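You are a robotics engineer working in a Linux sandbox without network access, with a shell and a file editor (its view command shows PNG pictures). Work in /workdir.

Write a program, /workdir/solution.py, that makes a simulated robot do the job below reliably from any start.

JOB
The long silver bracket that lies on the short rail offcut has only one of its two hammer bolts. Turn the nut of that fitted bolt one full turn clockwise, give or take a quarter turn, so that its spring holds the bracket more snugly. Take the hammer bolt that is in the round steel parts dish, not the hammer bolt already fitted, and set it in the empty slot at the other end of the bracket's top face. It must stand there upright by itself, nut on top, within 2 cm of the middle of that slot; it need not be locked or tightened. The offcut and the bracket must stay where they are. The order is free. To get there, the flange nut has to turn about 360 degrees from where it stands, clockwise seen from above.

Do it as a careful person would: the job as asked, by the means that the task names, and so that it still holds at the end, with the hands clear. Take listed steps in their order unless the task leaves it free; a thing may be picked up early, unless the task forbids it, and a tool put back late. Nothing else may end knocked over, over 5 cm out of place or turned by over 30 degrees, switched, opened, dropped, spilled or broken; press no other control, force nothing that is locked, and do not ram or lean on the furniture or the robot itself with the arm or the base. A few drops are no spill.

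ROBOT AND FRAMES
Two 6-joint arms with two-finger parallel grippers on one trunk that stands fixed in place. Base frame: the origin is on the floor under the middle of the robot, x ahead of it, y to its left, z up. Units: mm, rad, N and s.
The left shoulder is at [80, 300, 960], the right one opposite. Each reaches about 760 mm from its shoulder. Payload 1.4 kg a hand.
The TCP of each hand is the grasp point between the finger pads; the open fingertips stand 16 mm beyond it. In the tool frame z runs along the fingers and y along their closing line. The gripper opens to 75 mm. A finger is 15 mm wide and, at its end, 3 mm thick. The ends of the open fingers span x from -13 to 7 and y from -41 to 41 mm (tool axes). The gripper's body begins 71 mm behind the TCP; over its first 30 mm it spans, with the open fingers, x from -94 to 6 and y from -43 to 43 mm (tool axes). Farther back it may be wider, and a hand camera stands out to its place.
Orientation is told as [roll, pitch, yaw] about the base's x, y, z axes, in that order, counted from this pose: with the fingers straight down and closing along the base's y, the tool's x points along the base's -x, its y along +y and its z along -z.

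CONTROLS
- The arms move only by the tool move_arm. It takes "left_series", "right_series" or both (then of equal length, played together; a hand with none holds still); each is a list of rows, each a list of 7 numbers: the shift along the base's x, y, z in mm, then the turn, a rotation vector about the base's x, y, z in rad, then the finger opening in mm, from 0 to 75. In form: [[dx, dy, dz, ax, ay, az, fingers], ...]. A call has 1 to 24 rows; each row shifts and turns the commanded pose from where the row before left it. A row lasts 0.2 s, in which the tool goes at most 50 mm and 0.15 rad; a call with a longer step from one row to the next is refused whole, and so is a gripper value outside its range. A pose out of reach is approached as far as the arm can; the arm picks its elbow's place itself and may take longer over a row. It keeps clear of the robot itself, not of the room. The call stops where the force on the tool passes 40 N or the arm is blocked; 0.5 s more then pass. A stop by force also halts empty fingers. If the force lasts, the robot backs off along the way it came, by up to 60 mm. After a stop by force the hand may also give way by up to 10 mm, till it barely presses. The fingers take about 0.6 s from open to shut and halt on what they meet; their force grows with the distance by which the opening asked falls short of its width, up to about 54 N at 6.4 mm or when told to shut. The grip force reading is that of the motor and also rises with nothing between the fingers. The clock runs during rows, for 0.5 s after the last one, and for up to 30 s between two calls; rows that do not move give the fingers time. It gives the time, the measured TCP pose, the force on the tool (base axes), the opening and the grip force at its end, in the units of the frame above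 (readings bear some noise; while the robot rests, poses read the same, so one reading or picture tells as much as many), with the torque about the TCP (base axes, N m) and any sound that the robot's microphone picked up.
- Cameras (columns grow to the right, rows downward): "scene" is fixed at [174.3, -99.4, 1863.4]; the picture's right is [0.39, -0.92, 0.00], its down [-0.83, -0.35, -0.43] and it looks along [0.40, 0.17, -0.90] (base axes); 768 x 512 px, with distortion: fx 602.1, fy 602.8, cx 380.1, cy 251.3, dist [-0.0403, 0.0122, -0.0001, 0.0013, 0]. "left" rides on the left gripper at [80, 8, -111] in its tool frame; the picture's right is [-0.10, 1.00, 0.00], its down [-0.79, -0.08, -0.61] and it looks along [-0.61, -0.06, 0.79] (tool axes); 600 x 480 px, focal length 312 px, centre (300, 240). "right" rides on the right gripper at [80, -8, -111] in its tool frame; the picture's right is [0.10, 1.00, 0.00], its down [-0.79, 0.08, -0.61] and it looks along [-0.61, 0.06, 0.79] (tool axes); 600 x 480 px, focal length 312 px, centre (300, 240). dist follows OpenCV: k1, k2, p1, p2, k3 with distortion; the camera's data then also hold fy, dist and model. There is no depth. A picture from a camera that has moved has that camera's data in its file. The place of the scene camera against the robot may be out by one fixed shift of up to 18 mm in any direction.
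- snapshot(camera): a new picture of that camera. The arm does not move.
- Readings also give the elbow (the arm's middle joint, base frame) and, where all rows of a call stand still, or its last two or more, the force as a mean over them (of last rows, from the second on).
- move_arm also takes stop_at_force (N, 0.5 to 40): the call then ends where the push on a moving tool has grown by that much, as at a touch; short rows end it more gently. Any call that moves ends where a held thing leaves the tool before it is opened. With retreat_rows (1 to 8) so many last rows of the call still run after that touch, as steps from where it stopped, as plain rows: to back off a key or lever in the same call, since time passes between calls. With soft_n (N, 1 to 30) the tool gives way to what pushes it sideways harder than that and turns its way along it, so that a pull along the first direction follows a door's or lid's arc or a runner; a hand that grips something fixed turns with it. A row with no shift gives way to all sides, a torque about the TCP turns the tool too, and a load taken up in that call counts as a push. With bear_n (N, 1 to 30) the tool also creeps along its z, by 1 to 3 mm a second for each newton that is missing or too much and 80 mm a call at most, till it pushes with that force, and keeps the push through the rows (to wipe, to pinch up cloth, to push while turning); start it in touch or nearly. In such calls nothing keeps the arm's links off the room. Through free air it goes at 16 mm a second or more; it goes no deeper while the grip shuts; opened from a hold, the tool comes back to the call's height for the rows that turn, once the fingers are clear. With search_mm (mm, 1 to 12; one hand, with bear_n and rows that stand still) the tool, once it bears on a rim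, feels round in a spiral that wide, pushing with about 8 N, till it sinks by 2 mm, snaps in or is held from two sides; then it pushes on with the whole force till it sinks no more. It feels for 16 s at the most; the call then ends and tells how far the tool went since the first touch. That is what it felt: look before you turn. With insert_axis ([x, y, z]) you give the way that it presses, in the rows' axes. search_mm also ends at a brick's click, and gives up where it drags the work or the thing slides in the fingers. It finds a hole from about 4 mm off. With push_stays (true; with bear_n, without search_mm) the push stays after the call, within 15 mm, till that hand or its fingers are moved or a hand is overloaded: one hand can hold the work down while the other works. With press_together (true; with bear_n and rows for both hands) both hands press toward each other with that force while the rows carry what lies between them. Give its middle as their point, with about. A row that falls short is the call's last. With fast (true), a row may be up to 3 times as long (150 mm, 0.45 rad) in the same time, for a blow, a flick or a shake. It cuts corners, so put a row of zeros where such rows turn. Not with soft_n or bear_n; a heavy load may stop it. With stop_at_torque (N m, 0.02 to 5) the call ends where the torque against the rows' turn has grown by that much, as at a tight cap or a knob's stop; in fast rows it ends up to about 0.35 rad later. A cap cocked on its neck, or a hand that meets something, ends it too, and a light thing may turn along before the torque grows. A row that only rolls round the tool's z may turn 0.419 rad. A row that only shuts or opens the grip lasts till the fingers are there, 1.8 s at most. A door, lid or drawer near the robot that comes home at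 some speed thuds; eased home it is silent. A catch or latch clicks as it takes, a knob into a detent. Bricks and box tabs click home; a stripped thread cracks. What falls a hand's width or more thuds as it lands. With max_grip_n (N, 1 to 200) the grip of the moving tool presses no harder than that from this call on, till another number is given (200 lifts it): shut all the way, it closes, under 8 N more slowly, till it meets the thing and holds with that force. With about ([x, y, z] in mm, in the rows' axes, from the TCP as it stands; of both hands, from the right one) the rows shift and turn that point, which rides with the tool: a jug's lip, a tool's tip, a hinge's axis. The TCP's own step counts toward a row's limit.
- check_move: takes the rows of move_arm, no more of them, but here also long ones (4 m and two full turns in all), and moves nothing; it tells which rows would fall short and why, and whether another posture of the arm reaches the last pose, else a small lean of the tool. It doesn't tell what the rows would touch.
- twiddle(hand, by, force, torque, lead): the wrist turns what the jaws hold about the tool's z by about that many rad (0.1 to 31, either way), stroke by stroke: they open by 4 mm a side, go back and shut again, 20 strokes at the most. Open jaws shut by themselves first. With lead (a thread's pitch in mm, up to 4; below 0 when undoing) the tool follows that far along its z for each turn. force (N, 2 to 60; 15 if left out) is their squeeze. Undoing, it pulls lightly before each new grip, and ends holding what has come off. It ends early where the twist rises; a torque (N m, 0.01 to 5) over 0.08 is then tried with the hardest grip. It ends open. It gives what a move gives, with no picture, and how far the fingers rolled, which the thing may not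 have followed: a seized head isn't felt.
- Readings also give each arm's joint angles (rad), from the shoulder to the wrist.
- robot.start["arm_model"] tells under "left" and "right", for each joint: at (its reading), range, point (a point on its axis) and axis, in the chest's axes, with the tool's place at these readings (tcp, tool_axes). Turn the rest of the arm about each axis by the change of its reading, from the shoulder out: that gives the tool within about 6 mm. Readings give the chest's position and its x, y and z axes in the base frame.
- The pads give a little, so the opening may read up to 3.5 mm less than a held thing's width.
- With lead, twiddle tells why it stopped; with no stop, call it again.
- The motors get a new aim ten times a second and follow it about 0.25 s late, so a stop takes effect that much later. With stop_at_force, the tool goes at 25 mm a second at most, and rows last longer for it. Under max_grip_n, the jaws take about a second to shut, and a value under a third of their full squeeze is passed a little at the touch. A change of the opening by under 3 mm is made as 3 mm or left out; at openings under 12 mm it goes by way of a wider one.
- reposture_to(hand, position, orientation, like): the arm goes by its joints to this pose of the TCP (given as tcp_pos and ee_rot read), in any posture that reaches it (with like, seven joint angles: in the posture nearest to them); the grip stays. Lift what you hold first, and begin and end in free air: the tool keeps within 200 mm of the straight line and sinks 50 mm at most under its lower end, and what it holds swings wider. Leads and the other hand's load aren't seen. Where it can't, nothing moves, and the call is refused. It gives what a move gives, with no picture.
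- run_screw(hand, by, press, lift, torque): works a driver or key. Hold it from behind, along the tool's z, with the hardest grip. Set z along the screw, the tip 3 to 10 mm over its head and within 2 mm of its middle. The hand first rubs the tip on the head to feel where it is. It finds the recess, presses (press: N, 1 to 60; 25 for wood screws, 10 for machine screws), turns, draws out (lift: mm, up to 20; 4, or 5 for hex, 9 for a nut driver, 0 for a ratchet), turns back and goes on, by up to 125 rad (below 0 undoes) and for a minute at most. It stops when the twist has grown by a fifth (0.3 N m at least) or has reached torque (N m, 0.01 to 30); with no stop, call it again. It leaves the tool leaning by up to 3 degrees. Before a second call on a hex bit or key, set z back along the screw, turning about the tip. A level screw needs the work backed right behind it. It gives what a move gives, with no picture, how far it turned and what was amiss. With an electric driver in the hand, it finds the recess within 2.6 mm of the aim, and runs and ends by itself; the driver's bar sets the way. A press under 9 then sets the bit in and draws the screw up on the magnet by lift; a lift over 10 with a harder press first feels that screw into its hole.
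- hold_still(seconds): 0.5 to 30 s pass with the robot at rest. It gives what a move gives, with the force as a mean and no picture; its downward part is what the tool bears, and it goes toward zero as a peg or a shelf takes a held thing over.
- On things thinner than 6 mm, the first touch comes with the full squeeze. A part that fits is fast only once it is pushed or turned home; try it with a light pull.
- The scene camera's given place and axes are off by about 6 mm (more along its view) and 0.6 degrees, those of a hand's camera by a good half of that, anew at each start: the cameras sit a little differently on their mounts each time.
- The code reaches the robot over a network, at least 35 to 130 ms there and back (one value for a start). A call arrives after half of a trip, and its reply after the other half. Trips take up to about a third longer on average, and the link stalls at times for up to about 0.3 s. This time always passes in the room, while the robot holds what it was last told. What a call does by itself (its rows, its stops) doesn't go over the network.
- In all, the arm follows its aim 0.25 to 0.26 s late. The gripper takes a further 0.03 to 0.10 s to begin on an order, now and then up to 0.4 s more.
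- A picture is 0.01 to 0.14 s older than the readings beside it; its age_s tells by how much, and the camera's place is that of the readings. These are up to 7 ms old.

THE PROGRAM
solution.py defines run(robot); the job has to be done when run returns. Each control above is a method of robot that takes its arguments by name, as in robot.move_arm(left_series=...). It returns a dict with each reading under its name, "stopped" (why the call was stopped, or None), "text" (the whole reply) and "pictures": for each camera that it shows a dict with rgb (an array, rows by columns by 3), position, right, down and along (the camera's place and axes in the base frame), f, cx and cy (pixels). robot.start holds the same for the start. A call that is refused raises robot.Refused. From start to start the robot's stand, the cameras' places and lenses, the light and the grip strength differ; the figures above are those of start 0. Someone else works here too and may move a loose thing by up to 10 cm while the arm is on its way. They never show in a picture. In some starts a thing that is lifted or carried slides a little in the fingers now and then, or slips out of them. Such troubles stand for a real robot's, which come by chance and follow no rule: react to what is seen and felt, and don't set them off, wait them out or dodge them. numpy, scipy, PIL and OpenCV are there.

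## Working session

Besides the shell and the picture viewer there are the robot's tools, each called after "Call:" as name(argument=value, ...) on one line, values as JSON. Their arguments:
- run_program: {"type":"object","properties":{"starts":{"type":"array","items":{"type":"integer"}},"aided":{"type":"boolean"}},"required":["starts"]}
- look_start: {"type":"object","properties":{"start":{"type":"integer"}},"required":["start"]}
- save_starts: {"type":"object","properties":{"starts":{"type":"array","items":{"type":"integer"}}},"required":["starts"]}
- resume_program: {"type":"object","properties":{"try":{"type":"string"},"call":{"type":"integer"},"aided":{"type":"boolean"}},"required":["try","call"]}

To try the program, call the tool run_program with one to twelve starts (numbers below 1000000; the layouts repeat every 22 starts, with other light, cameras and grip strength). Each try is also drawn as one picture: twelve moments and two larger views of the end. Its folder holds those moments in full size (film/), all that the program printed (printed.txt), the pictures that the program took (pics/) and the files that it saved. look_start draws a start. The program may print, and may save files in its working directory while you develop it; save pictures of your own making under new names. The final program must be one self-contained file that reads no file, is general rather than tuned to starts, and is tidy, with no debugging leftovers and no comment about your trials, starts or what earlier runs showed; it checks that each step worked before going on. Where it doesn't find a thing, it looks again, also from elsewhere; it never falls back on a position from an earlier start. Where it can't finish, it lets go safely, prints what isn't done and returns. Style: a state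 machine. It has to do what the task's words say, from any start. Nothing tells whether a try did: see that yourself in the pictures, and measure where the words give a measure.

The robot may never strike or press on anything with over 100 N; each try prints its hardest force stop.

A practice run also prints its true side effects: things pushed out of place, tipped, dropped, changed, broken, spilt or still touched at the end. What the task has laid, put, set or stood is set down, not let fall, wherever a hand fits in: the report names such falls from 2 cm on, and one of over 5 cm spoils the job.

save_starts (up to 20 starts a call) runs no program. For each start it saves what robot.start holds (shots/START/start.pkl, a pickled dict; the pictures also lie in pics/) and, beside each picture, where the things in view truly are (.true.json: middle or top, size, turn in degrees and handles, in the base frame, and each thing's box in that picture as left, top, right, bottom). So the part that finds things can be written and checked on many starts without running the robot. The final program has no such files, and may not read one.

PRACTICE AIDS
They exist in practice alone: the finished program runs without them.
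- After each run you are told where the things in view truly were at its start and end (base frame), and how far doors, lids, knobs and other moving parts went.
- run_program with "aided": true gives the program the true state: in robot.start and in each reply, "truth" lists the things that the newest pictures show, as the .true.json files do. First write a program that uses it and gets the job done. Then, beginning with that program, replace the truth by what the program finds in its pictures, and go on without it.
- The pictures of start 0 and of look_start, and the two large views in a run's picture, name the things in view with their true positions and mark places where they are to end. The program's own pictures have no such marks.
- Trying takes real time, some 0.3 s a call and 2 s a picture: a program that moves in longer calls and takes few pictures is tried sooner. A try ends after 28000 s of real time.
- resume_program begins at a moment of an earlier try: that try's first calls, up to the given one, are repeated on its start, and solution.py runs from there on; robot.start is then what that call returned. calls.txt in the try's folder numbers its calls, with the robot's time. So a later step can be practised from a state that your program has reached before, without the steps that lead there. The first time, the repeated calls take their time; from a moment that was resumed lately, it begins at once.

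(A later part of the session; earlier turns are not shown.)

Call:
run_program(starts=[6,8,11,16,17,18,19,20,21,22,23,25])

```text
start 6: the program ran to its end; ended at 187 s after 120 calls; force stops 0; side effects: bolt nut is still touched; picture: runs/018_start6/film.png
truly, at the start (base frame, mm): flange nut middle [585.0, 212.0, 976.0], turned to 0.0 degrees (shut 0.0, open 1438.0); hammer bolt middle [610.0, -70.0, 890.0], turned 180.0 degrees; long bracket middle [569.0, 162.0, 916.0], turned 90.0 degrees; rail offcut middle [585.0, 212.0, 900.0], turned 90.0 degrees; hammer bolt middle [585.0, 212.0, 962.0], turned -180.0 degrees; sprung washer middle [585.0, 212.0, 961.0], slid to 11.0 (shut 0.0, open 18.0); sprung washer middle [610.0, -70.0, 878.0], slid to -0.0 (shut 0.0, open 18.0); flange nut middle [610.0, -70.0, 904.0], turned to 0.0 degrees (shut 0.0, open 1438.0); steel parts dish middle [610.0, -70.0, 871.0], turned 180.0 degrees; ring spanner middle [797.0, 304.0, 854.0], turned -168.0 degrees; marker pen middle [810.0, 220.0, 859.0], turned -155.0 degrees; short bracket middle [770.0, 80.0, 856.0], turned -110.0 degrees
truly, at the end (base frame, mm): flange nut middle [584.0, 213.0, 974.0], turned to 362.0 degrees (shut 0.0, open 1438.0); hammer bolt middle [553.0, 109.0, 1003.0], turned -180.0 degrees; long bracket middle [569.0, 162.0, 916.0], turned 90.0 degrees; flange nut middle [553.0, 109.0, 1017.0], turned to 0.0 degrees (shut 0.0, open 1438.0); sprung washer middle [554.0, 108.0, 992.0], slid to -0.0 (shut 0.0, open 18.0); sprung washer middle [584.0, 213.0, 961.0], slid to 11.0 (shut 0.0, open 18.0); hammer bolt middle [584.0, 213.0, 962.0], turned -178.0 degrees; rail offcut middle [585.0, 212.0, 900.0], turned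 90.0 degrees; steel parts dish middle [610.0, -70.0, 871.0], turned -180.0 degrees; short bracket middle [770.0, 80.0, 856.0], turned -110.0 degrees; marker pen middle [810.0, 220.0, 859.0], turned -155.0 degrees; ring spanner middle [797.0, 304.0, 854.0], turned -168.0 degrees
truly, parts that move: flange nut turns from 0 (shut) to 1438 (open) degrees: 0 at the start, 0 to 95.9 on the way, 95.9 at the end; sprung washer slides from 0 (shut) to 18 (open) mm: 11 at the start, -0 to 11 on the way, 11 at the end; flange nut turns from 0 (shut) to 1438 (open) degrees: 0 at the start, 0 to 0 on the way, -0 at the end; flange nut turns from 0 (shut) to 1438 (open) degrees: 125.4 at the start, 125.4 to 125.4 on the way, 125.4 at the end; flange nut turns from 0 (shut) to 1438 (open) degrees: 127.3 at the start, 127.3 to 246.8 on the way, 246.8 at the end; flange nut turns from 0 (shut) to 1438 (open) degrees: 250.9 at the start, 250.9 to 280.6 on the way, 280.6 at the end; flange nut turns from 0 (shut) to 1438 (open) degrees: 309.9 at the start, 309.9 to 362 on the way, 362 at the end; flange nut turns from 0 (shut) to 1438 (open) degrees: 0 at the start, 0 to 0 on the way, 0 at the end
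Not done: the right arm does not reach that far

start 8: the program ran to its end; ended at 218 s after 131 calls; force stops 0; side effects: none; picture: runs/018_start8/film.png
truly, at the start (base frame, mm): flange nut middle [535.0, 162.0, 976.0], turned to 0.0 degrees (shut 0.0, open 1438.0); hammer bolt middle [560.0, -120.0, 890.0], turned 180.0 degrees; long bracket middle [519.0, 112.0, 916.0], turned 90.0 degrees; sprung washer middle [560.0, -120.0, 878.0], slid to -0.0 (shut 0.0, open 18.0); flange nut middle [560.0, -120.0, 904.0], turned to 0.0 degrees (shut 0.0, open 1438.0); steel parts dish middle [560.0, -120.0, 871.0], turned 180.0 degrees; rail offcut middle [535.0, 162.0, 900.0], turned 90.0 degrees; hammer bolt middle [535.0, 162.0, 962.0], turned -180.0 degrees; sprung washer middle [535.0, 162.0, 961.0], slid to 11.0 (shut 0.0, open 18.0); ring spanner middle [747.0, 254.0, 854.0], turned -168.0 degrees
truly, at the end (base frame, mm): flange nut middle [534.0, 162.0, 974.0], turned to 366.7 degrees (shut 0.0, open 1438.0); hammer bolt middle [533.0, 62.0, 976.0], turned -180.0 degrees; long bracket middle [519.0, 112.0, 916.0], turned 90.0 degrees; sprung washer middle [534.0, 162.0, 961.0], slid to 11.0 (shut 0.0, open 18.0); hammer bolt middle [534.0, 162.0, 962.0], turned -180.0 degrees; rail offcut middle [535.0, 162.0, 900.0], turned 90.0 degrees; flange nut middle [533.0, 62.0, 990.0], turned to 0.0 degrees (shut 0.0, open 1438.0); sprung washer middle [533.0, 62.0, 964.0], slid to -0.0 (shut 0.0, open 18.0); steel parts dish middle [560.0, -120.0, 871.0], turned -180.0 degrees; ring spanner middle [747.0, 254.0, 854.0], turned -168.0 degrees
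truly, parts that move: flange nut turns from 0 (shut) to 1438 (open) degrees: 0 at the start, 0 to 101.7 on the way, 101.7 at the end; sprung washer slides from 0 (shut) to 18 (open) mm: -0 at the start, -0 to 11 on the way, -0 at the end; flange nut turns from 0 (shut) to 1438 (open) degrees: 0 at the start, 0 to 0 on the way, -0 at the end; flange nut turns from 0 (shut) to 1438 (open) degrees: 132.1 at the start, 132.1 to 192.4 on the way, 192.3 at the end; flange nut turns from 0 (shut) to 1438 (open) degrees: 193.9 at the start, 193.9 to 286.3 on the way, 286.3 at the end; flange nut turns from 0 (shut) to 1438 (open) degrees: 315.9 at the start, 315.9 to 366.7 on the way, 366.7 at the end; flange nut turns from 0 (shut) to 1438 (open) degrees: 0 at the start, 0 to 0 on the way, 0 at the end; flange nut turns from 0 (shut) to 1438 (open) degrees: 0 at the start, 0 to 0 on the way, 0 at the end

start 11: the program ran to its end; ended at 197 s after 121 calls; force stops 0; side effects: none; picture: runs/018_start11/film.png
truly, at the start (base frame, mm): flange nut middle [535.0, 112.0, 976.0], turned to 0.0 degrees (shut 0.0, open 1438.0); hammer bolt middle [560.0, -170.0, 890.0], turned 180.0 degrees; long bracket middle [519.0, 62.0, 916.0], turned 90.0 degrees; sprung washer middle [560.0, -170.0, 878.0], slid to -0.0 (shut 0.0, open 18.0); flange nut middle [560.0, -170.0, 904.0], turned to 0.0 degrees (shut 0.0, open 1438.0); steel parts dish middle [560.0, -170.0, 871.0], turned 180.0 degrees; rail offcut middle [535.0, 112.0, 900.0], turned 90.0 degrees; hammer bolt middle [535.0, 112.0, 962.0], turned -180.0 degrees; sprung washer middle [535.0, 112.0, 961.0], slid to 11.0 (shut 0.0, open 18.0); short bracket middle [720.0, -20.0, 856.0], turned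 -110.0 degrees
truly, at the end (base frame, mm): flange nut middle [535.0, 112.0, 974.0], turned to 361.7 degrees (shut 0.0, open 1438.0); hammer bolt middle [533.0, 12.0, 976.0], turned 180.0 degrees; long bracket middle [519.0, 62.0, 916.0], turned 90.0 degrees; sprung washer middle [535.0, 112.0, 961.0], slid to 11.0 (shut 0.0, open 18.0); hammer bolt middle [535.0, 112.0, 962.0], turned 179.0 degrees; rail offcut middle [535.0, 112.0, 900.0], turned 90.0 degrees; steel parts dish middle [560.0, -170.0, 871.0], turned 180.0 degrees; flange nut middle [533.0, 12.0, 990.0], turned to 0.1 degrees (shut 0.0, open 1438.0); sprung washer middle [533.0, 12.0, 964.0], slid to -0.0 (shut 0.0, open 18.0)
truly, parts that move: flange nut turns from 0 (shut) to 1438 (open) degrees: 0 at the start, 0 to 79.8 on the way, 79.8 at the end; sprung washer slides from 0 (shut) to 18 (open) mm: -0 at the start, -0 to 11 on the way, -0 at the end; flange nut turns from 0 (shut) to 1438 (open) degrees: 0 at the start, 0 to 0 on the way, 0 at the end; flange nut turns from 0 (shut) to 1438 (open) degrees: 109.6 at the start, 109.6 to 288.7 on the way, 288.7 at the end; flange nut turns from 0 (shut) to 1438 (open) degrees: 318.8 at the start, 318.8 to 361.7 on the way, 361.7 at the end; flange nut turns from 0 (shut) to 1438 (open) degrees: 0 at the start, 0 to 0 on the way, 0 at the end; flange nut turns from 0 (shut) to 1438 (open) degrees: 0 at the start, 0 to 0 on the way, 0 at the end; flange nut turns from 0 (shut) to 1438 (open) degrees: 0 at the start, 0 to 0 on the way, 0 at the end

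start 16: the program ran to its end; ended at 277 s after 174 calls; force stops 0; side effects: bolt nut is still touched; picture: runs/018_start16/film.png
truly, at the start (base frame, mm): flange nut middle [535.0, 162.0, 976.0], turned to 0.0 degrees (shut 0.0, open 1438.0); hammer bolt middle [560.0, -120.0, 890.0], turned 180.0 degrees; long bracket middle [519.0, 112.0, 916.0], turned 90.0 degrees; sprung washer middle [560.0, -120.0, 878.0], slid to -0.0 (shut 0.0, open 18.0); flange nut middle [560.0, -120.0, 904.0], turned to 0.0 degrees (shut 0.0, open 1438.0); steel parts dish middle [560.0, -120.0, 871.0], turned 180.0 degrees; rail offcut middle [535.0, 162.0, 900.0], turned 90.0 degrees; hammer bolt middle [535.0, 162.0, 962.0], turned -180.0 degrees; sprung washer middle [535.0, 162.0, 961.0], slid to 11.0 (shut 0.0, open 18.0); ring spanner middle [747.0, 254.0, 854.0], turned -168.0 degrees
truly, at the end (base frame, mm): flange nut middle [535.0, 162.0, 974.0], turned to 361.1 degrees (shut 0.0, open 1438.0); hammer bolt middle [534.0, 62.0, 982.0], turned 180.0 degrees; long bracket middle [519.0, 112.0, 916.0], turned 90.0 degrees; flange nut middle [532.0, 62.0, 996.0], turned to 0.6 degrees (shut 0.0, open 1438.0); sprung washer middle [535.0, 62.0, 970.0], slid to -0.0 (shut 0.0, open 18.0); sprung washer middle [535.0, 162.0, 961.0], slid to 11.0 (shut 0.0, open 18.0); hammer bolt middle [535.0, 162.0, 962.0], turned 178.0 degrees; rail offcut middle [535.0, 162.0, 900.0], turned 90.0 degrees; steel parts dish middle [560.0, -120.0, 871.0], turned -180.0 degrees; short bracket middle [720.0, 30.0, 856.0], turned -110.0 degrees; marker pen middle [760.0, 170.0, 859.0], turned -155.0 degrees; ring spanner middle [747.0, 254.0, 854.0], turned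 -168.0 degrees
truly, parts that move: flange nut turns from 0 (shut) to 1438 (open) degrees: 0 at the start, 0 to 102.7 on the way, 102.7 at the end; sprung washer slides from 0 (shut) to 18 (open) mm: -0 at the start, -0 to 11 on the way, 11 at the end; flange nut turns from 0 (shut) to 1438 (open) degrees: 0 at the start, 0 to 0 on the way, -0 at the end; flange nut turns from 0 (shut) to 1438 (open) degrees: 132.8 at the start, 132.8 to 284.7 on the way, 284.7 at the end; flange nut turns from 0 (shut) to 1438 (open) degrees: 314.3 at the start, 314.3 to 361.1 on the way, 361.1 at the end; flange nut turns from 0 (shut) to 1438 (open) degrees: 0 at the start, 0 to 0 on the way, 0 at the end; flange nut turns from 0 (shut) to 1438 (open) degrees: 0 at the start, 0 to 0 on the way, 0 at the end; flange nut turns from 0 (shut) to 1438 (open) degrees: 0 at the start, 0 to 0 on the way, 0 at the end
Not done: the head does not go into the slot

start 17: the program ran to its end; ended at 207 s after 122 calls; force stops 0; side effects: none; picture: runs/018_start17/film.png
truly, at the start (base frame, mm): flange nut middle [535.0, 162.0, 976.0], turned to 0.0 degrees (shut 0.0, open 1438.0); hammer bolt middle [560.0, -120.0, 890.0], turned 180.0 degrees; long bracket middle [519.0, 112.0, 916.0], turned 90.0 degrees; sprung washer middle [560.0, -120.0, 878.0], slid to -0.0 (shut 0.0, open 18.0); flange nut middle [560.0, -120.0, 904.0], turned to 0.0 degrees (shut 0.0, open 1438.0); steel parts dish middle [560.0, -120.0, 871.0], turned 180.0 degrees; rail offcut middle [535.0, 162.0, 900.0], turned 90.0 degrees; hammer bolt middle [535.0, 162.0, 962.0], turned -180.0 degrees; sprung washer middle [535.0, 162.0, 961.0], slid to 11.0 (shut 0.0, open 18.0);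 ring spanner middle [747.0, 254.0, 854.0], turned -168.0 degrees
truly, at the end (base frame, mm): flange nut middle [535.0, 162.0, 974.0], turned to 362.9 degrees (shut 0.0, open 1438.0); hammer bolt middle [533.0, 63.0, 976.0], turned -180.0 degrees; long bracket middle [519.0, 112.0, 916.0], turned 90.0 degrees; sprung washer middle [535.0, 162.0, 961.0], slid to 11.0 (shut 0.0, open 18.0); hammer bolt middle [535.0, 162.0, 962.0], turned 180.0 degrees; rail offcut middle [535.0, 162.0, 900.0], turned 90.0 degrees; flange nut middle [533.0, 63.0, 990.0], turned to 0.0 degrees (shut 0.0, open 1438.0); sprung washer middle [533.0, 63.0, 964.0], slid to -0.0 (shut 0.0, open 18.0); steel parts dish middle [560.0, -120.0, 871.0], turned -180.0 degrees
truly, parts that move: flange nut turns from 0 (shut) to 1438 (open) degrees: 0 at the start, 0 to 73.8 on the way, 73.8 at the end; sprung washer slides from 0 (shut) to 18 (open) mm: -0 at the start, -0 to 11 on the way, -0 at the end; flange nut turns from 0 (shut) to 1438 (open) degrees: 0 at the start, 0 to 0 on the way, 0 at the end; flange nut turns from 0 (shut) to 1438 (open) degrees: 104.1 at the start, 104.1 to 286.1 on the way, 286.1 at the end; flange nut turns from 0 (shut) to 1438 (open) degrees: 314.8 at the start, 314.8 to 363 on the way, 362.9 at the end; flange nut turns from 0 (shut) to 1438 (open) degrees: -0 at the start, -0 to -0 on the way, -0 at the end; flange nut turns from 0 (shut) to 1438 (open) degrees: 0 at the start, 0 to 0 on the way, 0 at the end; flange nut turns from 0 (shut) to 1438 (open) degrees: 0 at the start, 0 to 0 on the way, 0 at the end

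start 18: the program ran to its end; ended at 257 s after 165 calls; force stops 0; side effects: none; picture: runs/018_start18/film.png
truly, at the start (base frame, mm): flange nut middle [535.0, 162.0, 976.0], turned to 0.0 degrees (shut 0.0, open 1438.0); hammer bolt middle [560.0, -120.0, 890.0], turned 180.0 degrees; long bracket middle [519.0, 112.0, 916.0], turned 90.0 degrees; sprung washer middle [560.0, -120.0, 878.0], slid to -0.0 (shut 0.0, open 18.0); flange nut middle [560.0, -120.0, 904.0], turned to 0.0 degrees (shut 0.0, open 1438.0); steel parts dish middle [560.0, -120.0, 871.0], turned 180.0 degrees; rail offcut middle [535.0, 162.0, 900.0], turned 90.0 degrees; hammer bolt middle [535.0, 162.0, 962.0], turned -180.0 degrees; sprung washer middle [535.0, 162.0, 961.0], slid to 11.0 (shut 0.0, open 18.0); ring spanner middle [747.0, 254.0, 854.0], turned -168.0 degrees
truly, at the end (base frame, mm): flange nut middle [535.0, 162.0, 974.0], turned to 353.4 degrees (shut 0.0, open 1438.0); hammer bolt middle [533.0, 62.0, 976.0], turned 180.0 degrees; long bracket middle [519.0, 112.0, 916.0], turned 90.0 degrees; sprung washer middle [535.0, 162.0, 961.0], slid to 11.0 (shut 0.0, open 18.0); hammer bolt middle [535.0, 162.0, 962.0], turned 179.0 degrees; rail offcut middle [535.0, 162.0, 900.0], turned 90.0 degrees; flange nut middle [533.0, 62.0, 990.0], turned to 1.0 degrees (shut 0.0, open 1438.0); sprung washer middle [533.0, 62.0, 964.0], slid to -0.0 (shut 0.0, open 18.0); steel parts dish middle [560.0, -120.0, 871.0], turned 180.0 degrees; ring spanner middle [747.0, 254.0, 854.0], turned -168.0 degrees
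truly, parts that move: flange nut turns from 0 (shut) to 1438 (open) degrees: 0 at the start, 0 to 97.1 on the way, 97.1 at the end; sprung washer slides from 0 (shut) to 18 (open) mm: -0 at the start, -0 to 11 on the way, -0 at the end; flange nut turns from 0 (shut) to 1438 (open) degrees: 0 at the start, 0 to 0 on the way, 0 at the end; flange nut turns from 0 (shut) to 1438 (open) degrees: 124.8 at the start, 123 to 248.1 on the way, 248.1 at the end; flange nut turns from 0 (shut) to 1438 (open) degrees: 249.4 at the start, 249.4 to 282.8 on the way, 282.8 at the end; flange nut turns from 0 (shut) to 1438 (open) degrees: 315.5 at the start, 315.5 to 315.5 on the way, 315.5 at the end; flange nut turns from 0 (shut) to 1438 (open) degrees: 315.7 at the start, 315.7 to 353.4 on the way, 353.4 at the end; flange nut turns from 0 (shut) to 1438 (open) degrees: 0 at the start, 0 to 0 on the way, 0 at the end

start 19: the program ran to its end; ended at 234 s after 153 calls; force stops 0; side effects: none; picture: runs/018_start19/film.png
truly, at the start (base frame, mm): flange nut middle [535.0, 162.0, 976.0], turned to 0.0 degrees (shut 0.0, open 1438.0); hammer bolt middle [560.0, -120.0, 890.0], turned 180.0 degrees; long bracket middle [519.0, 112.0, 916.0], turned 90.0 degrees; sprung washer middle [560.0, -120.0, 878.0], slid to -0.0 (shut 0.0, open 18.0); flange nut middle [560.0, -120.0, 904.0], turned to 0.0 degrees (shut 0.0, open 1438.0); steel parts dish middle [560.0, -120.0, 871.0], turned 180.0 degrees; rail offcut middle [535.0, 162.0, 900.0], turned 90.0 degrees; hammer bolt middle [535.0, 162.0, 962.0], turned -180.0 degrees; sprung washer middle [535.0, 162.0, 961.0], slid to 11.0 (shut 0.0, open 18.0); ring spanner middle [747.0, 254.0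, 854.0], turned -168.0 degrees
truly, at the end (base frame, mm): flange nut middle [535.0, 161.0, 974.0], turned to 363.3 degrees (shut 0.0, open 1438.0); hammer bolt middle [533.0, 61.0, 976.0], turned 180.0 degrees; long bracket middle [519.0, 112.0, 916.0], turned 90.0 degrees; sprung washer middle [535.0, 161.0, 961.0], slid to 11.0 (shut 0.0, open 18.0); hammer bolt middle [535.0, 161.0, 962.0], turned 180.0 degrees; rail offcut middle [535.0, 162.0, 900.0], turned 90.0 degrees; flange nut middle [533.0, 61.0, 990.0], turned to 0.2 degrees (shut 0.0, open 1438.0); sprung washer middle [533.0, 61.0, 964.0], slid to -0.0 (shut 0.0, open 18.0); steel parts dish middle [560.0, -120.0, 871.0], turned 180.0 degrees
truly, parts that move: flange nut turns from 0 (shut) to 1438 (open) degrees: 0 at the start, 0 to 102.3 on the way, 102.3 at the end; sprung washer slides from 0 (shut) to 18 (open) mm: -0 at the start, -0 to 11 on the way, -0 at the end; flange nut turns from 0 (shut) to 1438 (open) degrees: 0 at the start, 0 to 0 on the way, 0 at the end; flange nut turns from 0 (shut) to 1438 (open) degrees: 132.2 at the start, 132.1 to 283.7 on the way, 283.7 at the end; flange nut turns from 0 (shut) to 1438 (open) degrees: 313.4 at the start, 313.3 to 313.4 on the way, 313.3 at the end; flange nut turns from 0 (shut) to 1438 (open) degrees: 313.8 at the start, 313.8 to 363.3 on the way, 363.3 at the end; flange nut turns from 0 (shut) to 1438 (open) degrees: 0 at the start, 0 to 0 on the way, 0 at the end; flange nut turns from 0 (shut) to 1438 (open) degrees: 0 at the start, 0 to 0 on the way, 0 at the end

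start 20: the program ran to its end; ended at 276 s after 174 calls; force stops 0; side effects: none; picture: runs/018_start20/film.png
truly, at the start (base frame, mm): flange nut middle [535.0, 162.0, 976.0], turned to 0.0 degrees (shut 0.0, open 1438.0); hammer bolt middle [560.0, -120.0, 890.0], turned 180.0 degrees; long bracket middle [519.0, 112.0, 916.0], turned 90.0 degrees; sprung washer middle [560.0, -120.0, 878.0], slid to -0.0 (shut 0.0, open 18.0); flange nut middle [560.0, -120.0, 904.0], turned to 0.0 degrees (shut 0.0, open 1438.0); steel parts dish middle [560.0, -120.0, 871.0], turned 180.0 degrees; rail offcut middle [535.0, 162.0, 900.0], turned 90.0 degrees; hammer bolt middle [535.0, 162.0, 962.0], turned -180.0 degrees; sprung washer middle [535.0, 162.0, 961.0], slid to 11.0 (shut 0.0, open 18.0); ring spanner middle [747.0, 254.0, 854.0], turned -168.0 degrees
truly, at the end (base frame, mm): flange nut middle [535.0, 162.0, 974.0], turned to 361.4 degrees (shut 0.0, open 1438.0); hammer bolt middle [533.0, 61.0, 976.0], turned 179.0 degrees; long bracket middle [519.0, 112.0, 916.0], turned 90.0 degrees; sprung washer middle [535.0, 162.0, 961.0], slid to 11.0 (shut 0.0, open 18.0); hammer bolt middle [535.0, 162.0, 962.0], turned 179.0 degrees; rail offcut middle [535.0, 162.0, 900.0], turned 90.0 degrees; flange nut middle [533.0, 61.0, 990.0], turned to 0.9 degrees (shut 0.0, open 1438.0); sprung washer middle [533.0, 61.0, 964.0], slid to -0.0 (shut 0.0, open 18.0); steel parts dish middle [560.0, -120.0, 871.0], turned -180.0 degrees
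truly, parts that move: flange nut turns from 0 (shut) to 1438 (open) degrees: 0 at the start, 0 to 102.5 on the way, 102.5 at the end; sprung washer slides from 0 (shut) to 18 (open) mm: -0 at the start, -0 to 11 on the way, -0 at the end; flange nut turns from 0 (shut) to 1438 (open) degrees: 0 at the start, 0 to 0 on the way, -0 at the end; flange nut turns from 0 (shut) to 1438 (open) degrees: 132.7 at the start, 132.6 to 284 on the way, 284 at the end; flange nut turns from 0 (shut) to 1438 (open) degrees: 312.7 at the start, 312.7 to 361.4 on the way, 361.4 at the end; flange nut turns from 0 (shut) to 1438 (open) degrees: 313.4 at the start, 313.4 to 361.4 on the way, 361.4 at the end; flange nut turns from 0 (shut) to 1438 (open) degrees: 0 at the start, 0 to 0 on the way, 0 at the end; flange nut turns from 0 (shut) to 1438 (open) degrees: 0 at the start, 0 to 0 on the way, 0 at the end

start 21: the program ran to its end; ended at 222 s after 136 calls; force stops 0; side effects: none; picture: runs/018_start21/film.png
truly, at the start (base frame, mm): flange nut middle [535.0, 162.0, 976.0], turned to 0.0 degrees (shut 0.0, open 1438.0); hammer bolt middle [560.0, -120.0, 890.0], turned 180.0 degrees; long bracket middle [519.0, 112.0, 916.0], turned 90.0 degrees; sprung washer middle [560.0, -120.0, 878.0], slid to -0.0 (shut 0.0, open 18.0); flange nut middle [560.0, -120.0, 904.0], turned to 0.0 degrees (shut 0.0, open 1438.0); steel parts dish middle [560.0, -120.0, 871.0], turned 180.0 degrees; rail offcut middle [535.0, 162.0, 900.0], turned 90.0 degrees; hammer bolt middle [535.0, 162.0, 962.0], turned -180.0 degrees; sprung washer middle [535.0, 162.0, 961.0], slid to 11.0 (shut 0.0, open 18.0); ring spanner middle [747.0, 254.0, 854.0], turned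 -168.0 degrees
truly, at the end (base frame, mm): flange nut middle [535.0, 162.0, 974.0], turned to 361.4 degrees (shut 0.0, open 1438.0); hammer bolt middle [533.0, 61.0, 976.0], turned -180.0 degrees; long bracket middle [519.0, 112.0, 916.0], turned 90.0 degrees; sprung washer middle [535.0, 162.0, 961.0], slid to 11.0 (shut 0.0, open 18.0); hammer bolt middle [535.0, 162.0, 962.0], turned 179.0 degrees; rail offcut middle [535.0, 162.0, 900.0], turned 90.0 degrees; flange nut middle [533.0, 61.0, 990.0], turned to 0.0 degrees (shut 0.0, open 1438.0); sprung washer middle [533.0, 61.0, 964.0], slid to -0.0 (shut 0.0, open 18.0); steel parts dish middle [560.0, -120.0, 871.0], turned -180.0 degrees
truly, parts that move: flange nut turns from 0 (shut) to 1438 (open) degrees: 0 at the start, 0 to 75.7 on the way, 75.7 at the end; sprung washer slides from 0 (shut) to 18 (open) mm: -0 at the start, -0 to 11 on the way, -0 at the end; flange nut turns from 0 (shut) to 1438 (open) degrees: 0 at the start, 0 to 0 on the way, 0 at the end; flange nut turns from 0 (shut) to 1438 (open) degrees: 105 at the start, 105 to 286.7 on the way, 286.7 at the end; flange nut turns from 0 (shut) to 1438 (open) degrees: 316.2 at the start, 316.2 to 361.4 on the way, 361.4 at the end; flange nut turns from 0 (shut) to 1438 (open) degrees: 0 at the start, 0 to 0 on the way, 0 at the end; flange nut turns from 0 (shut) to 1438 (open) degrees: 0 at the start, 0 to 0 on the way, 0 at the end; flange nut turns from 0 (shut) to 1438 (open) degrees: 0 at the start, 0 to 0 on the way, 0 at the end

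start 22: the program ran to its end; ended at 216 s after 130 calls; force stops 0; side effects: none; picture: runs/018_start22/film.png
truly, at the start (base frame, mm): flange nut middle [585.0, 212.0, 976.0], turned to 0.0 degrees (shut 0.0, open 1438.0); hammer bolt middle [610.0, -70.0, 890.0], turned 180.0 degrees; long bracket middle [569.0, 162.0, 916.0], turned 90.0 degrees; rail offcut middle [585.0, 212.0, 900.0], turned 90.0 degrees; hammer bolt middle [585.0, 212.0, 962.0], turned -180.0 degrees; sprung washer middle [585.0, 212.0, 961.0], slid to 11.0 (shut 0.0, open 18.0); sprung washer middle [610.0, -70.0, 878.0], slid to -0.0 (shut 0.0, open 18.0); flange nut middle [610.0, -70.0, 904.0], turned to 0.0 degrees (shut 0.0, open 1438.0); steel parts dish middle [610.0, -70.0, 871.0], turned 180.0 degrees; ring spanner middle [797.0, 304.0, 854.0], turned -168.0 degrees; marker pen middle [810.0, 220.0, 859.0], turned -155.0 degrees; short bracket middle [770.0, 80.0, 856.0], turned -110.0 degrees
truly, at the end (base frame, mm): flange nut middle [584.0, 212.0, 974.0], turned to 361.1 degrees (shut 0.0, open 1438.0); hammer bolt middle [583.0, 112.0, 976.0], turned 179.0 degrees; long bracket middle [569.0, 162.0, 916.0], turned 90.0 degrees; sprung washer middle [584.0, 212.0, 961.0], slid to 11.0 (shut 0.0, open 18.0); hammer bolt middle [584.0, 212.0, 962.0], turned -179.0 degrees; rail offcut middle [585.0, 212.0, 900.0], turned 90.0 degrees; flange nut middle [583.0, 112.0, 990.0], turned to 0.1 degrees (shut 0.0, open 1438.0); sprung washer middle [583.0, 112.0, 964.0], slid to -0.0 (shut 0.0, open 18.0); steel parts dish middle [610.0, -70.0, 871.0], turned -180.0 degrees
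truly, parts that move: flange nut turns from 0 (shut) to 1438 (open) degrees: 0 at the start, 0 to 95.2 on the way, 95.2 at the end; sprung washer slides from 0 (shut) to 18 (open) mm: 11 at the start, -0 to 11 on the way, -0 at the end; flange nut turns from 0 (shut) to 1438 (open) degrees: 0 at the start, 0 to 0 on the way, -0 at the end; flange nut turns from 0 (shut) to 1438 (open) degrees: 125.9 at the start, 125.9 to 125.9 on the way, 125.9 at the end; flange nut turns from 0 (shut) to 1438 (open) degrees: 125.9 at the start, 125.9 to 279.4 on the way, 279.4 at the end; flange nut turns from 0 (shut) to 1438 (open) degrees: 309.4 at the start, 309.4 to 309.4 on the way, 309.4 at the end; flange nut turns from 0 (shut) to 1438 (open) degrees: 309.3 at the start, 309.3 to 361.1 on the way, 361.1 at the end; flange nut turns from 0 (shut) to 1438 (open) degrees: 0 at the start, 0 to 0 on the way, 0 at the end

start 23: the program ran to its end; ended at 225 s after 135 calls; force stops 0; side effects: none; picture: runs/018_start23/film.png
truly, at the start (base frame, mm): flange nut middle [535.0, 112.0, 976.0], turned to 0.0 degrees (shut 0.0, open 1438.0); hammer bolt middle [560.0, -170.0, 890.0], turned 180.0 degrees; long bracket middle [519.0, 62.0, 916.0], turned 90.0 degrees; sprung washer middle [560.0, -170.0, 878.0], slid to -0.0 (shut 0.0, open 18.0); flange nut middle [560.0, -170.0, 904.0], turned to 0.0 degrees (shut 0.0, open 1438.0); steel parts dish middle [560.0, -170.0, 871.0], turned 180.0 degrees; rail offcut middle [535.0, 112.0, 900.0], turned 90.0 degrees; hammer bolt middle [535.0, 112.0, 962.0], turned -180.0 degrees; sprung washer middle [535.0, 112.0, 961.0], slid to 11.0 (shut 0.0, open 18.0); short bracket middle [720.0, -20.0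, 856.0], turned -110.0 degrees; ring spanner middle [747.0, 204.0, 854.0], turned -168.0 degrees
truly, at the end (base frame, mm): flange nut middle [535.0, 112.0, 974.0], turned to 361.0 degrees (shut 0.0, open 1438.0); hammer bolt middle [534.0, 13.0, 976.0], turned -180.0 degrees; long bracket middle [519.0, 62.0, 916.0], turned 90.0 degrees; sprung washer middle [535.0, 112.0, 961.0], slid to 11.0 (shut 0.0, open 18.0); hammer bolt middle [535.0, 112.0, 962.0], turned 179.0 degrees; rail offcut middle [535.0, 112.0, 900.0], turned 90.0 degrees; steel parts dish middle [560.0, -170.0, 871.0], turned -180.0 degrees; flange nut middle [534.0, 13.0, 990.0], turned to 0.0 degrees (shut 0.0, open 1438.0); sprung washer middle [534.0, 13.0, 964.0], slid to -0.0 (shut 0.0, open 18.0)
truly, parts that move: flange nut turns from 0 (shut) to 1438 (open) degrees: 0 at the start, 0 to 80.5 on the way, 80.5 at the end; sprung washer slides from 0 (shut) to 18 (open) mm: -0 at the start, -0 to 11 on the way, -0 at the end; flange nut turns from 0 (shut) to 1438 (open) degrees: 0 at the start, 0 to 0 on the way, -0 at the end; flange nut turns from 0 (shut) to 1438 (open) degrees: 110 at the start, 110 to 291.2 on the way, 291.2 at the end; flange nut turns from 0 (shut) to 1438 (open) degrees: 319.9 at the start, 319.9 to 361 on the way, 361 at the end; flange nut turns from 0 (shut) to 1438 (open) degrees: 0 at the start, 0 to 0 on the way, 0 at the end; flange nut turns from 0 (shut) to 1438 (open) degrees: 0 at the start, 0 to 0 on the way, 0 at the end; flange nut turns from 0 (shut) to 1438 (open) degrees: 0 at the start, 0 to 0 on the way, 0 at the end

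start 25: the program ran to its end; ended at 207 s after 125 calls; force stops 0; side effects: none; picture: runs/018_start25/film.png
truly, at the start (base frame, mm): flange nut middle [585.0, 212.0, 976.0], turned to 0.0 degrees (shut 0.0, open 1438.0); hammer bolt middle [610.0, -70.0, 890.0], turned 180.0 degrees; long bracket middle [569.0, 162.0, 916.0], turned 90.0 degrees; rail offcut middle [585.0, 212.0, 900.0], turned 90.0 degrees; hammer bolt middle [585.0, 212.0, 962.0], turned -180.0 degrees; sprung washer middle [585.0, 212.0, 961.0], slid to 11.0 (shut 0.0, open 18.0); sprung washer middle [610.0, -70.0, 878.0], slid to -0.0 (shut 0.0, open 18.0); flange nut middle [610.0, -70.0, 904.0], turned to 0.0 degrees (shut 0.0, open 1438.0); steel parts dish middle [610.0, -70.0, 871.0], turned 180.0 degrees; ring spanner middle [797.0, 304.0, 854.0], turned -168.0 degrees; marker pen middle [810.0, 220.0, 859.0], turned -155.0 degrees; short bracket middle [770.0, 80.0, 856.0], turned -110.0 degrees
truly, at the end (base frame, mm): flange nut middle [585.0, 212.0, 974.0], turned to 360.8 degrees (shut 0.0, open 1438.0); hammer bolt middle [582.0, 113.0, 976.0], turned -180.0 degrees; long bracket middle [569.0, 162.0, 916.0], turned 90.0 degrees; sprung washer middle [585.0, 212.0, 961.0], slid to 11.0 (shut 0.0, open 18.0); hammer bolt middle [585.0, 212.0, 962.0], turned 180.0 degrees; rail offcut middle [585.0, 212.0, 900.0], turned 90.0 degrees; flange nut middle [582.0, 113.0, 990.0], turned to 0.0 degrees (shut 0.0, open 1438.0); sprung washer middle [582.0, 113.0, 964.0], slid to -0.0 (shut 0.0, open 18.0); steel parts dish middle [610.0, -70.0, 871.0], turned -180.0 degrees
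truly, parts that move: flange nut turns from 0 (shut) to 1438 (open) degrees: 0 at the start, 0 to 96.3 on the way, 96.3 at the end; sprung washer slides from 0 (shut) to 18 (open) mm: 11 at the start, -0 to 11 on the way, -0 at the end; flange nut turns from 0 (shut) to 1438 (open) degrees: 0 at the start, 0 to 0 on the way, -0 at the end; flange nut turns from 0 (shut) to 1438 (open) degrees: 126.3 at the start, 126.3 to 307.3 on the way, 307.3 at the end; flange nut turns from 0 (shut) to 1438 (open) degrees: 333.8 at the start, 333.8 to 360.8 on the way, 360.8 at the end; flange nut turns from 0 (shut) to 1438 (open) degrees: 0 at the start, 0 to 0 on the way, 0 at the end; flange nut turns from 0 (shut) to 1438 (open) degrees: 0 at the start, 0 to 0 on the way, 0 at the end; flange nut turns from 0 (shut) to 1438 (open) degrees: 0 at the start, 0 to 0 on the way, 0 at the end
```

```bash
cd /workdir && ls && wc -l src/*.py && cat src/00_head.py src/10_geometry.py src/20_models.py
```

```text
__pycache__
build.sh
dev
pics
runs
shots
solution.py
src
src_v0
src_v1
start0
v
   11 src/00_head.py
   66 src/10_geometry.py
  207 src/20_models.py
  231 src/30_vision.py
  242 src/40_arm.py
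  345 src/50_job.py
 1102 total
"""Turns the fitted nut one turn clockwise and stands the spare hammer bolt in the bracket's empty slot."""

from collections import namedtuple
from functools import cached_property

import cv2
import numpy as np
from scipy.spatial.transform import Rotation

BENCH_HEIGHT = 850.0

# ---------------------------------------------------------------------------
# Geometry. Poses are 4 x 4 matrices; lengths are in mm, angles in rad.
# ---------------------------------------------------------------------------

DEG = np.pi / 180
EX, EY, EZ = np.eye(3)
FINGERS_DOWN = np.diag([-1.0, 1.0, -1.0])


def turn(vector):
    return cv2.Rodrigues(np.asarray(vector, float))[0]


def turn_of(matrix):
    return Rotation.from_matrix(matrix).as_rotvec()


def pose(position=(0, 0, 0), rotation=np.eye(3)):
    result = np.eye(4)
    result[:3, :3], result[:3, 3] = rotation, position
    return result


def inverse(frame):
    return pose(-frame[:3, :3].T @ frame[:3, 3], frame[:3, :3].T)


def apply(frame, points):
    return np.asarray(points, float) @ frame[:3, :3].T + frame[:3, 3]


def shifted(frame, shift):
    return pose(shift) @ frame


def turned(frame, vector, pivot):
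    rotation = turn(vector)
    return pose(pivot - rotation @ pivot, rotation) @ frame


def offset(start, end):
    """The shift and the rotation vector that lead from one pose to another."""
    return np.r_[end[:3, 3] - start[:3, 3], turn_of(end[:3, :3] @ start[:3, :3].T)]


def moved(frame, step):
    return pose(frame[:3, 3] + step[:3], turn(step[3:]) @ frame[:3, :3])


def yaw_of(frame):
    return np.arctan2(frame[1, 0], frame[0, 0])


def level(position, yaw):
    return pose(position, turn(yaw * EZ))


def wrap(angle, period):
    return (angle + period / 2) % period - period / 2


def hand_pose(position, tilt, heading):
    """A tool pose with level jaws whose fingers lean from straight down toward the heading."""
    return pose(position, turn(heading * EZ) @ turn(-tilt * EY) @ FINGERS_DOWN)


# ---------------------------------------------------------------------------
# Shapes of the things. An outline is a list of points with their tangents.
# ---------------------------------------------------------------------------

# The rail frame lies on the bracket's top face, on the axis of the fitted bolt;
# x runs along the bracket's slots and away from its hanging leg.
BENCH_Z = -108.0
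SLOT = np.array([-2.2, -100.0, 0.0])
SLOT_HALF = (18.2, 6.8)
SLOT_DEPTH = 8.0
FITTED_FOOT_Z = -22.0
FITTED_WASHER_Z = 22.0

# The bolt frame lies under the middle of the hammer head; x runs along the head.
HEAD_HALF = (17.0, 6.0)
HEAD_HEIGHT, HEAD_ROUNDING = 11.0, 6.0
WASHER_Z, WASHER_RADIUS, WASHER_THICKNESS = 11.0, 18.05, 2.8
FLANGE_Z, FLANGE_RADIUS = (34.4, 35.7), 12.85
HEX_Z, HEX_FLATS = (37.5, 45.5), 17.7
STUD_Z, STUD_RADIUS = 51.6, 5.3
NUT_PITCH = 1.75

# The dish frame lies on the bench under the middle of the dish.
DISH_RIM_RADIUS, DISH_RIM_Z = 75.0, 42.0
DISH_FLOOR_RADIUS, DISH_FLOOR_Z = 61.0, 14.0

# One finger as the hand camera sees it, in tool axes, y counted from its pad.
FINGER = np.array([(-36.8, 1.2, -20.0), (-6.7, 0.0, 15.4), (6.1, 0.1, 15.5),
                   (6.1, 2.8, 15.5), (6.3, 7.4, -11.6), (6.5, 17.0, -35.0)])


def line(start, end, count):
    start, end = np.asarray(start, float), np.asarray(end, float)
    points = np.linspace(start, end, count)
    return np.hstack([points, np.tile((end - start) / np.linalg.norm(end - start), (count, 1))])


def arc(centre, radius, first, last, count, u=EX, v=EY):
    angle = np.linspace(first, last, count)[:, None]
    points = np.asarray(centre) + radius * (np.cos(angle) * u + np.sin(angle) * v)
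    return np.hstack([points, np.cos(angle) * v - np.sin(angle) * u])


def window(centre, u, half_u, v, half_v, spacing):
    """The four sides of a slot, without its rounded corners."""
    sides = []
    for along, reach, across, side in ((u, half_u - 2.5, v, half_v), (v, half_v - 2.5, u, half_u)):
        for middle in (centre + side * across, centre - side * across):
            sides.append(line(middle - reach * along, middle + reach * along, int(2 * reach / spacing) + 1))
    return np.vstack(sides)


def unhidden(outline, eye, is_solid, depth):
    """The outline points whose line of sight does not pass through the solid."""
    rays = eye - outline[:, :3]
    rays /= np.linalg.norm(rays, axis=1, keepdims=True)
    steps = np.geomspace(1.0, depth, 28)[:, None, None]
    return outline[~is_solid(outline[:, :3] + steps * rays).any(axis=0)]


def in_bolt(points, washer_z=WASHER_Z):
    x, y, z = np.moveaxis(points, -1, 0)
    profile = [(washer_z, 0), (washer_z + 0.5, 16.8), (washer_z + 2.5, 16.8), (washer_z + 3.2, 15), (32, 11),
               (34.6, 12), (35.2, 12), (37.5, 8.5), (45, 8.5), (45.5, 4.8), (51.2, 4.8), (51.5, 0)]
    rounded_side = np.where(x < 0, y, -y)
    head = np.hypot(np.maximum(abs(x) - 11.5, 0), np.maximum(rounded_side - 0.5, 0)) < 5
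    head &= (abs(y) < HEAD_HALF[1] - 0.4) & (z > 0.3) & (z < washer_z + 0.5)
    return head | (np.hypot(x, y) < np.interp(z, *zip(*profile)))


def in_rail(points):
    x, y, z = np.moveaxis(points, -1, 0)
    rail = np.hypot(np.maximum(abs(x) - 41, 0), np.maximum(abs(z + 58) - 41, 0)) < 8.5
    bracket = np.hypot(np.maximum(-49 - x, 0), np.maximum(z + 9, 0)) < 8.6
    bracket &= (x < 25.7) & (z > -83.7) & (abs(y + 50) < 79.7)
    bolt = in_bolt(points - FITTED_FOOT_Z * EZ, FITTED_WASHER_Z)
    return (rail & (abs(y) < 149.7)) | bracket | bolt


def over_rim(points, eye, margin):
    """Which of these points the dish's wall does not hide."""
    rays = eye - points
    a, b = (rays[:, :2] ** 2).sum(axis=1), (rays[:, :2] * points[:, :2]).sum(axis=1)
    c = (points[:, :2] ** 2).sum(axis=1) - DISH_RIM_RADIUS ** 2
    share = (np.sqrt(np.maximum(b * b - a * c, 0)) - b) / a
    return (c > 0) | (points[:, 2] + share * rays[:, 2] > DISH_RIM_Z + margin)


def grazing_angles(eye, centre, radius):
    """Where the lines of sight touch an upright cylinder."""
    x, y, _ = eye - centre
    return np.arctan2(y, x) + np.array([-1, 1]) * np.arccos(min(1.0, radius / np.hypot(x, y)))


def upright(centre, radius, angle, low, high, count):
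    foot = centre + radius * np.array([np.cos(angle), np.sin(angle), 0])
    return line(foot + low * EZ, foot + high * EZ, count)


def disc(eye, radius, low, high, count):
    """The silhouette of a thin disc seen from above."""
    facing, axis = np.arctan2(eye[1], eye[0]), np.zeros(3)
    parts = [arc((0, 0, low + 0.2), radius - 0.2, facing - 1.35, facing + 1.35, count)]
    parts += [arc((0, 0, high - 0.2), radius - 0.2, facing + 1.5 * side, facing + 1.95 * side, 5) for side in (-1, 1)]
    parts += [upright(axis, radius, angle, (2 * low + high) / 3, (low + 2 * high) / 3, 2)
              for angle in grazing_angles(eye, axis, radius)]
    return np.vstack(parts)


def stud(eye):
    top, axis = np.arctan2(eye[1], eye[0]) + np.pi * (eye[2] > STUD_Z), np.zeros(3)
    sides = [upright(axis, STUD_RADIUS, angle, HEX_Z[1] + 1.5, STUD_Z - 1, 4) for angle in grazing_angles(eye, axis, STUD_RADIUS)]
    return np.vstack([arc((0, 0, STUD_Z), STUD_RADIUS - 0.5, top - 1.14, top + 1.14, 8), *sides])


def washer(eye):
    return disc(eye, WASHER_RADIUS, WASHER_Z, WASHER_Z + WASHER_THICKNESS, 26)


def flange(eye):
    return disc(eye, FLANGE_RADIUS, *FLANGE_Z, 14)


def hexagon(eye, phase):
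    """The edges of the nut; at phase 0 two of its flats face along y."""
    edges = []
    for corner in phase + np.arange(6) * np.pi / 3:
        out, flat, other_flat = (turn((corner + angle) * EZ) @ EX for angle in (0, np.pi / 6, -np.pi / 6))
        foot = HEX_FLATS / np.sqrt(3) * out
        if max((eye - foot) @ flat, (eye - foot) @ other_flat) > 0:
            edges.append(line(foot + (HEX_Z[0] + 0.3) * EZ, foot + (HEX_Z[1] - 1.5) * EZ, 7))
        middle, half = HEX_FLATS / 2 * flat + (HEX_Z[1] - 0.3) * EZ, 3.3 * np.cross(EZ, flat)
        edges.append(line(middle - half, middle + half, 4))
    return np.vstack(edges)


def hammer_head(eye):
    """Two opposite corners of the head are sharp, the others are rounded."""
    long, wide = HEAD_HALF
    edges = []
    for side in (-1, 1):
        sharp, centre = side * np.array([long, wide, 0]), side * np.array([HEAD_ROUNDING - long, wide - HEAD_ROUNDING, 0])
        first = side * np.pi / 2
        edges += [line(sharp - side * EX, (centre[0], sharp[1], 0), 14), line(sharp - side * EY, (sharp[0], -centre[1], 0), 5),
                  line(sharp + EZ, sharp + (HEAD_HEIGHT - 1) * EZ, 8), arc(centre, HEAD_ROUNDING, first + 0.15, first + 1.42, 6)]
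        edges += [upright(centre, HEAD_ROUNDING, angle, 1, HEAD_HEIGHT - 1, 8)
                  for angle in grazing_angles(eye, centre, HEAD_ROUNDING) if (angle - first) % (2 * np.pi) < np.pi / 2]
    return np.vstack(edges)


def visible(*parts):
    """An outline function for these parts of a loose bolt."""
    return lambda eye: unhidden(np.vstack([part(eye) for part in parts]), eye, in_bolt, 50)


def nut_at(phase):
    return lambda eye: hexagon(eye, phase)


def bolt_hulls():
    """Two convex point sets that hold a bolt."""
    head = [(x * HEAD_HALF[0], y * HEAD_HALF[1], z) for x in (-1, 1) for y in (-1, 1) for z in (0, HEAD_HEIGHT)]
    rings = [arc((0, 0, z), radius, 0, 5.9, 16)[:, :3] for z, radius in ((WASHER_Z, WASHER_RADIUS), (STUD_Z, 9))]
    return np.array(head), np.vstack(rings)


def rail_outline(eye):
    parts = [window(SLOT, EX, SLOT_HALF[0], EY, SLOT_HALF[1], 1.2),
             line((SLOT[0] - SLOT_HALF[0], -4, 0), (SLOT[0] - SLOT_HALF[0], 4, 0), 6),
             line((26, -126, 0), (26, 26, 0), 26),
             line((-58, -126, -84), (-58, 26, -84), 20),
             window(np.array([0, 99.8, -8]), EX, 7, EY, 22.2, 2.5),
             window(np.array([-50, 99.8, -58]), EZ, 7, EY, 22.2, 4),
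             arc((0, 50, -8), 6.7, 0, 6.0, 20),
             disc(eye, WASHER_RADIUS, 0, WASHER_THICKNESS, 26),
             stud(eye - FITTED_FOOT_Z * EZ) + [0, 0, FITTED_FOOT_Z, 0, 0, 0]]
    graze = np.arctan2(eye[2] + 17, eye[0] - 41) - np.arccos(9 / np.hypot(eye[2] + 17, eye[0] - 41))
    far = np.array([41 + 9 * np.cos(graze), 0, -17 + 9 * np.sin(graze)])
    parts.append(line(far - 146 * EY, far + 146 * EY, 50))
    for y in (-150, 150):
        parts += [line((-41, y, -8), (41, y, -8), 16), line((-50, y, -99), (-50, y, -17), 12),
                  line((50, y, -99), (50, y, -17), 12)]
    for y in (-130, 30):
        parts += [line((-48, y, 0), (22, y, 0), 16), line((-58, y, -80), (-58, y, -11), 12)]
    for y in (-100, 0):
        parts.append(window(np.array([-58, y, -55.9]), EY, SLOT_HALF[1], EZ, SLOT_HALF[0], 3))
    return unhidden(np.vstack(parts), eye, in_rail, 160)


def dish_outline(eye):
    floor = arc((0, 0, DISH_FLOOR_Z), DISH_FLOOR_RADIUS, 0, 6.2, 50)
    return np.vstack([arc((0, 0, DISH_RIM_Z - 1), DISH_RIM_RADIUS, 0, 6.2, 80), floor[over_rim(floor[:, :3], eye, 1)]])


def finger_corners(opening, side):
    return (FINGER + opening / 2 * EY) * (1, side, 1)


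def finger_outline(opening):
    parts = []
    for side in (-1, 1):
        corners = finger_corners(opening, side)
        for start, end, count, spare in zip(corners, corners[1:], (16, 6, 5, 14, 12), (0.1, 0.3, 0.3, 0.1, 0.1)):
            parts.append(line(start + spare * (end - start), end - spare * (end - start), count))
    return np.vstack(parts)
```

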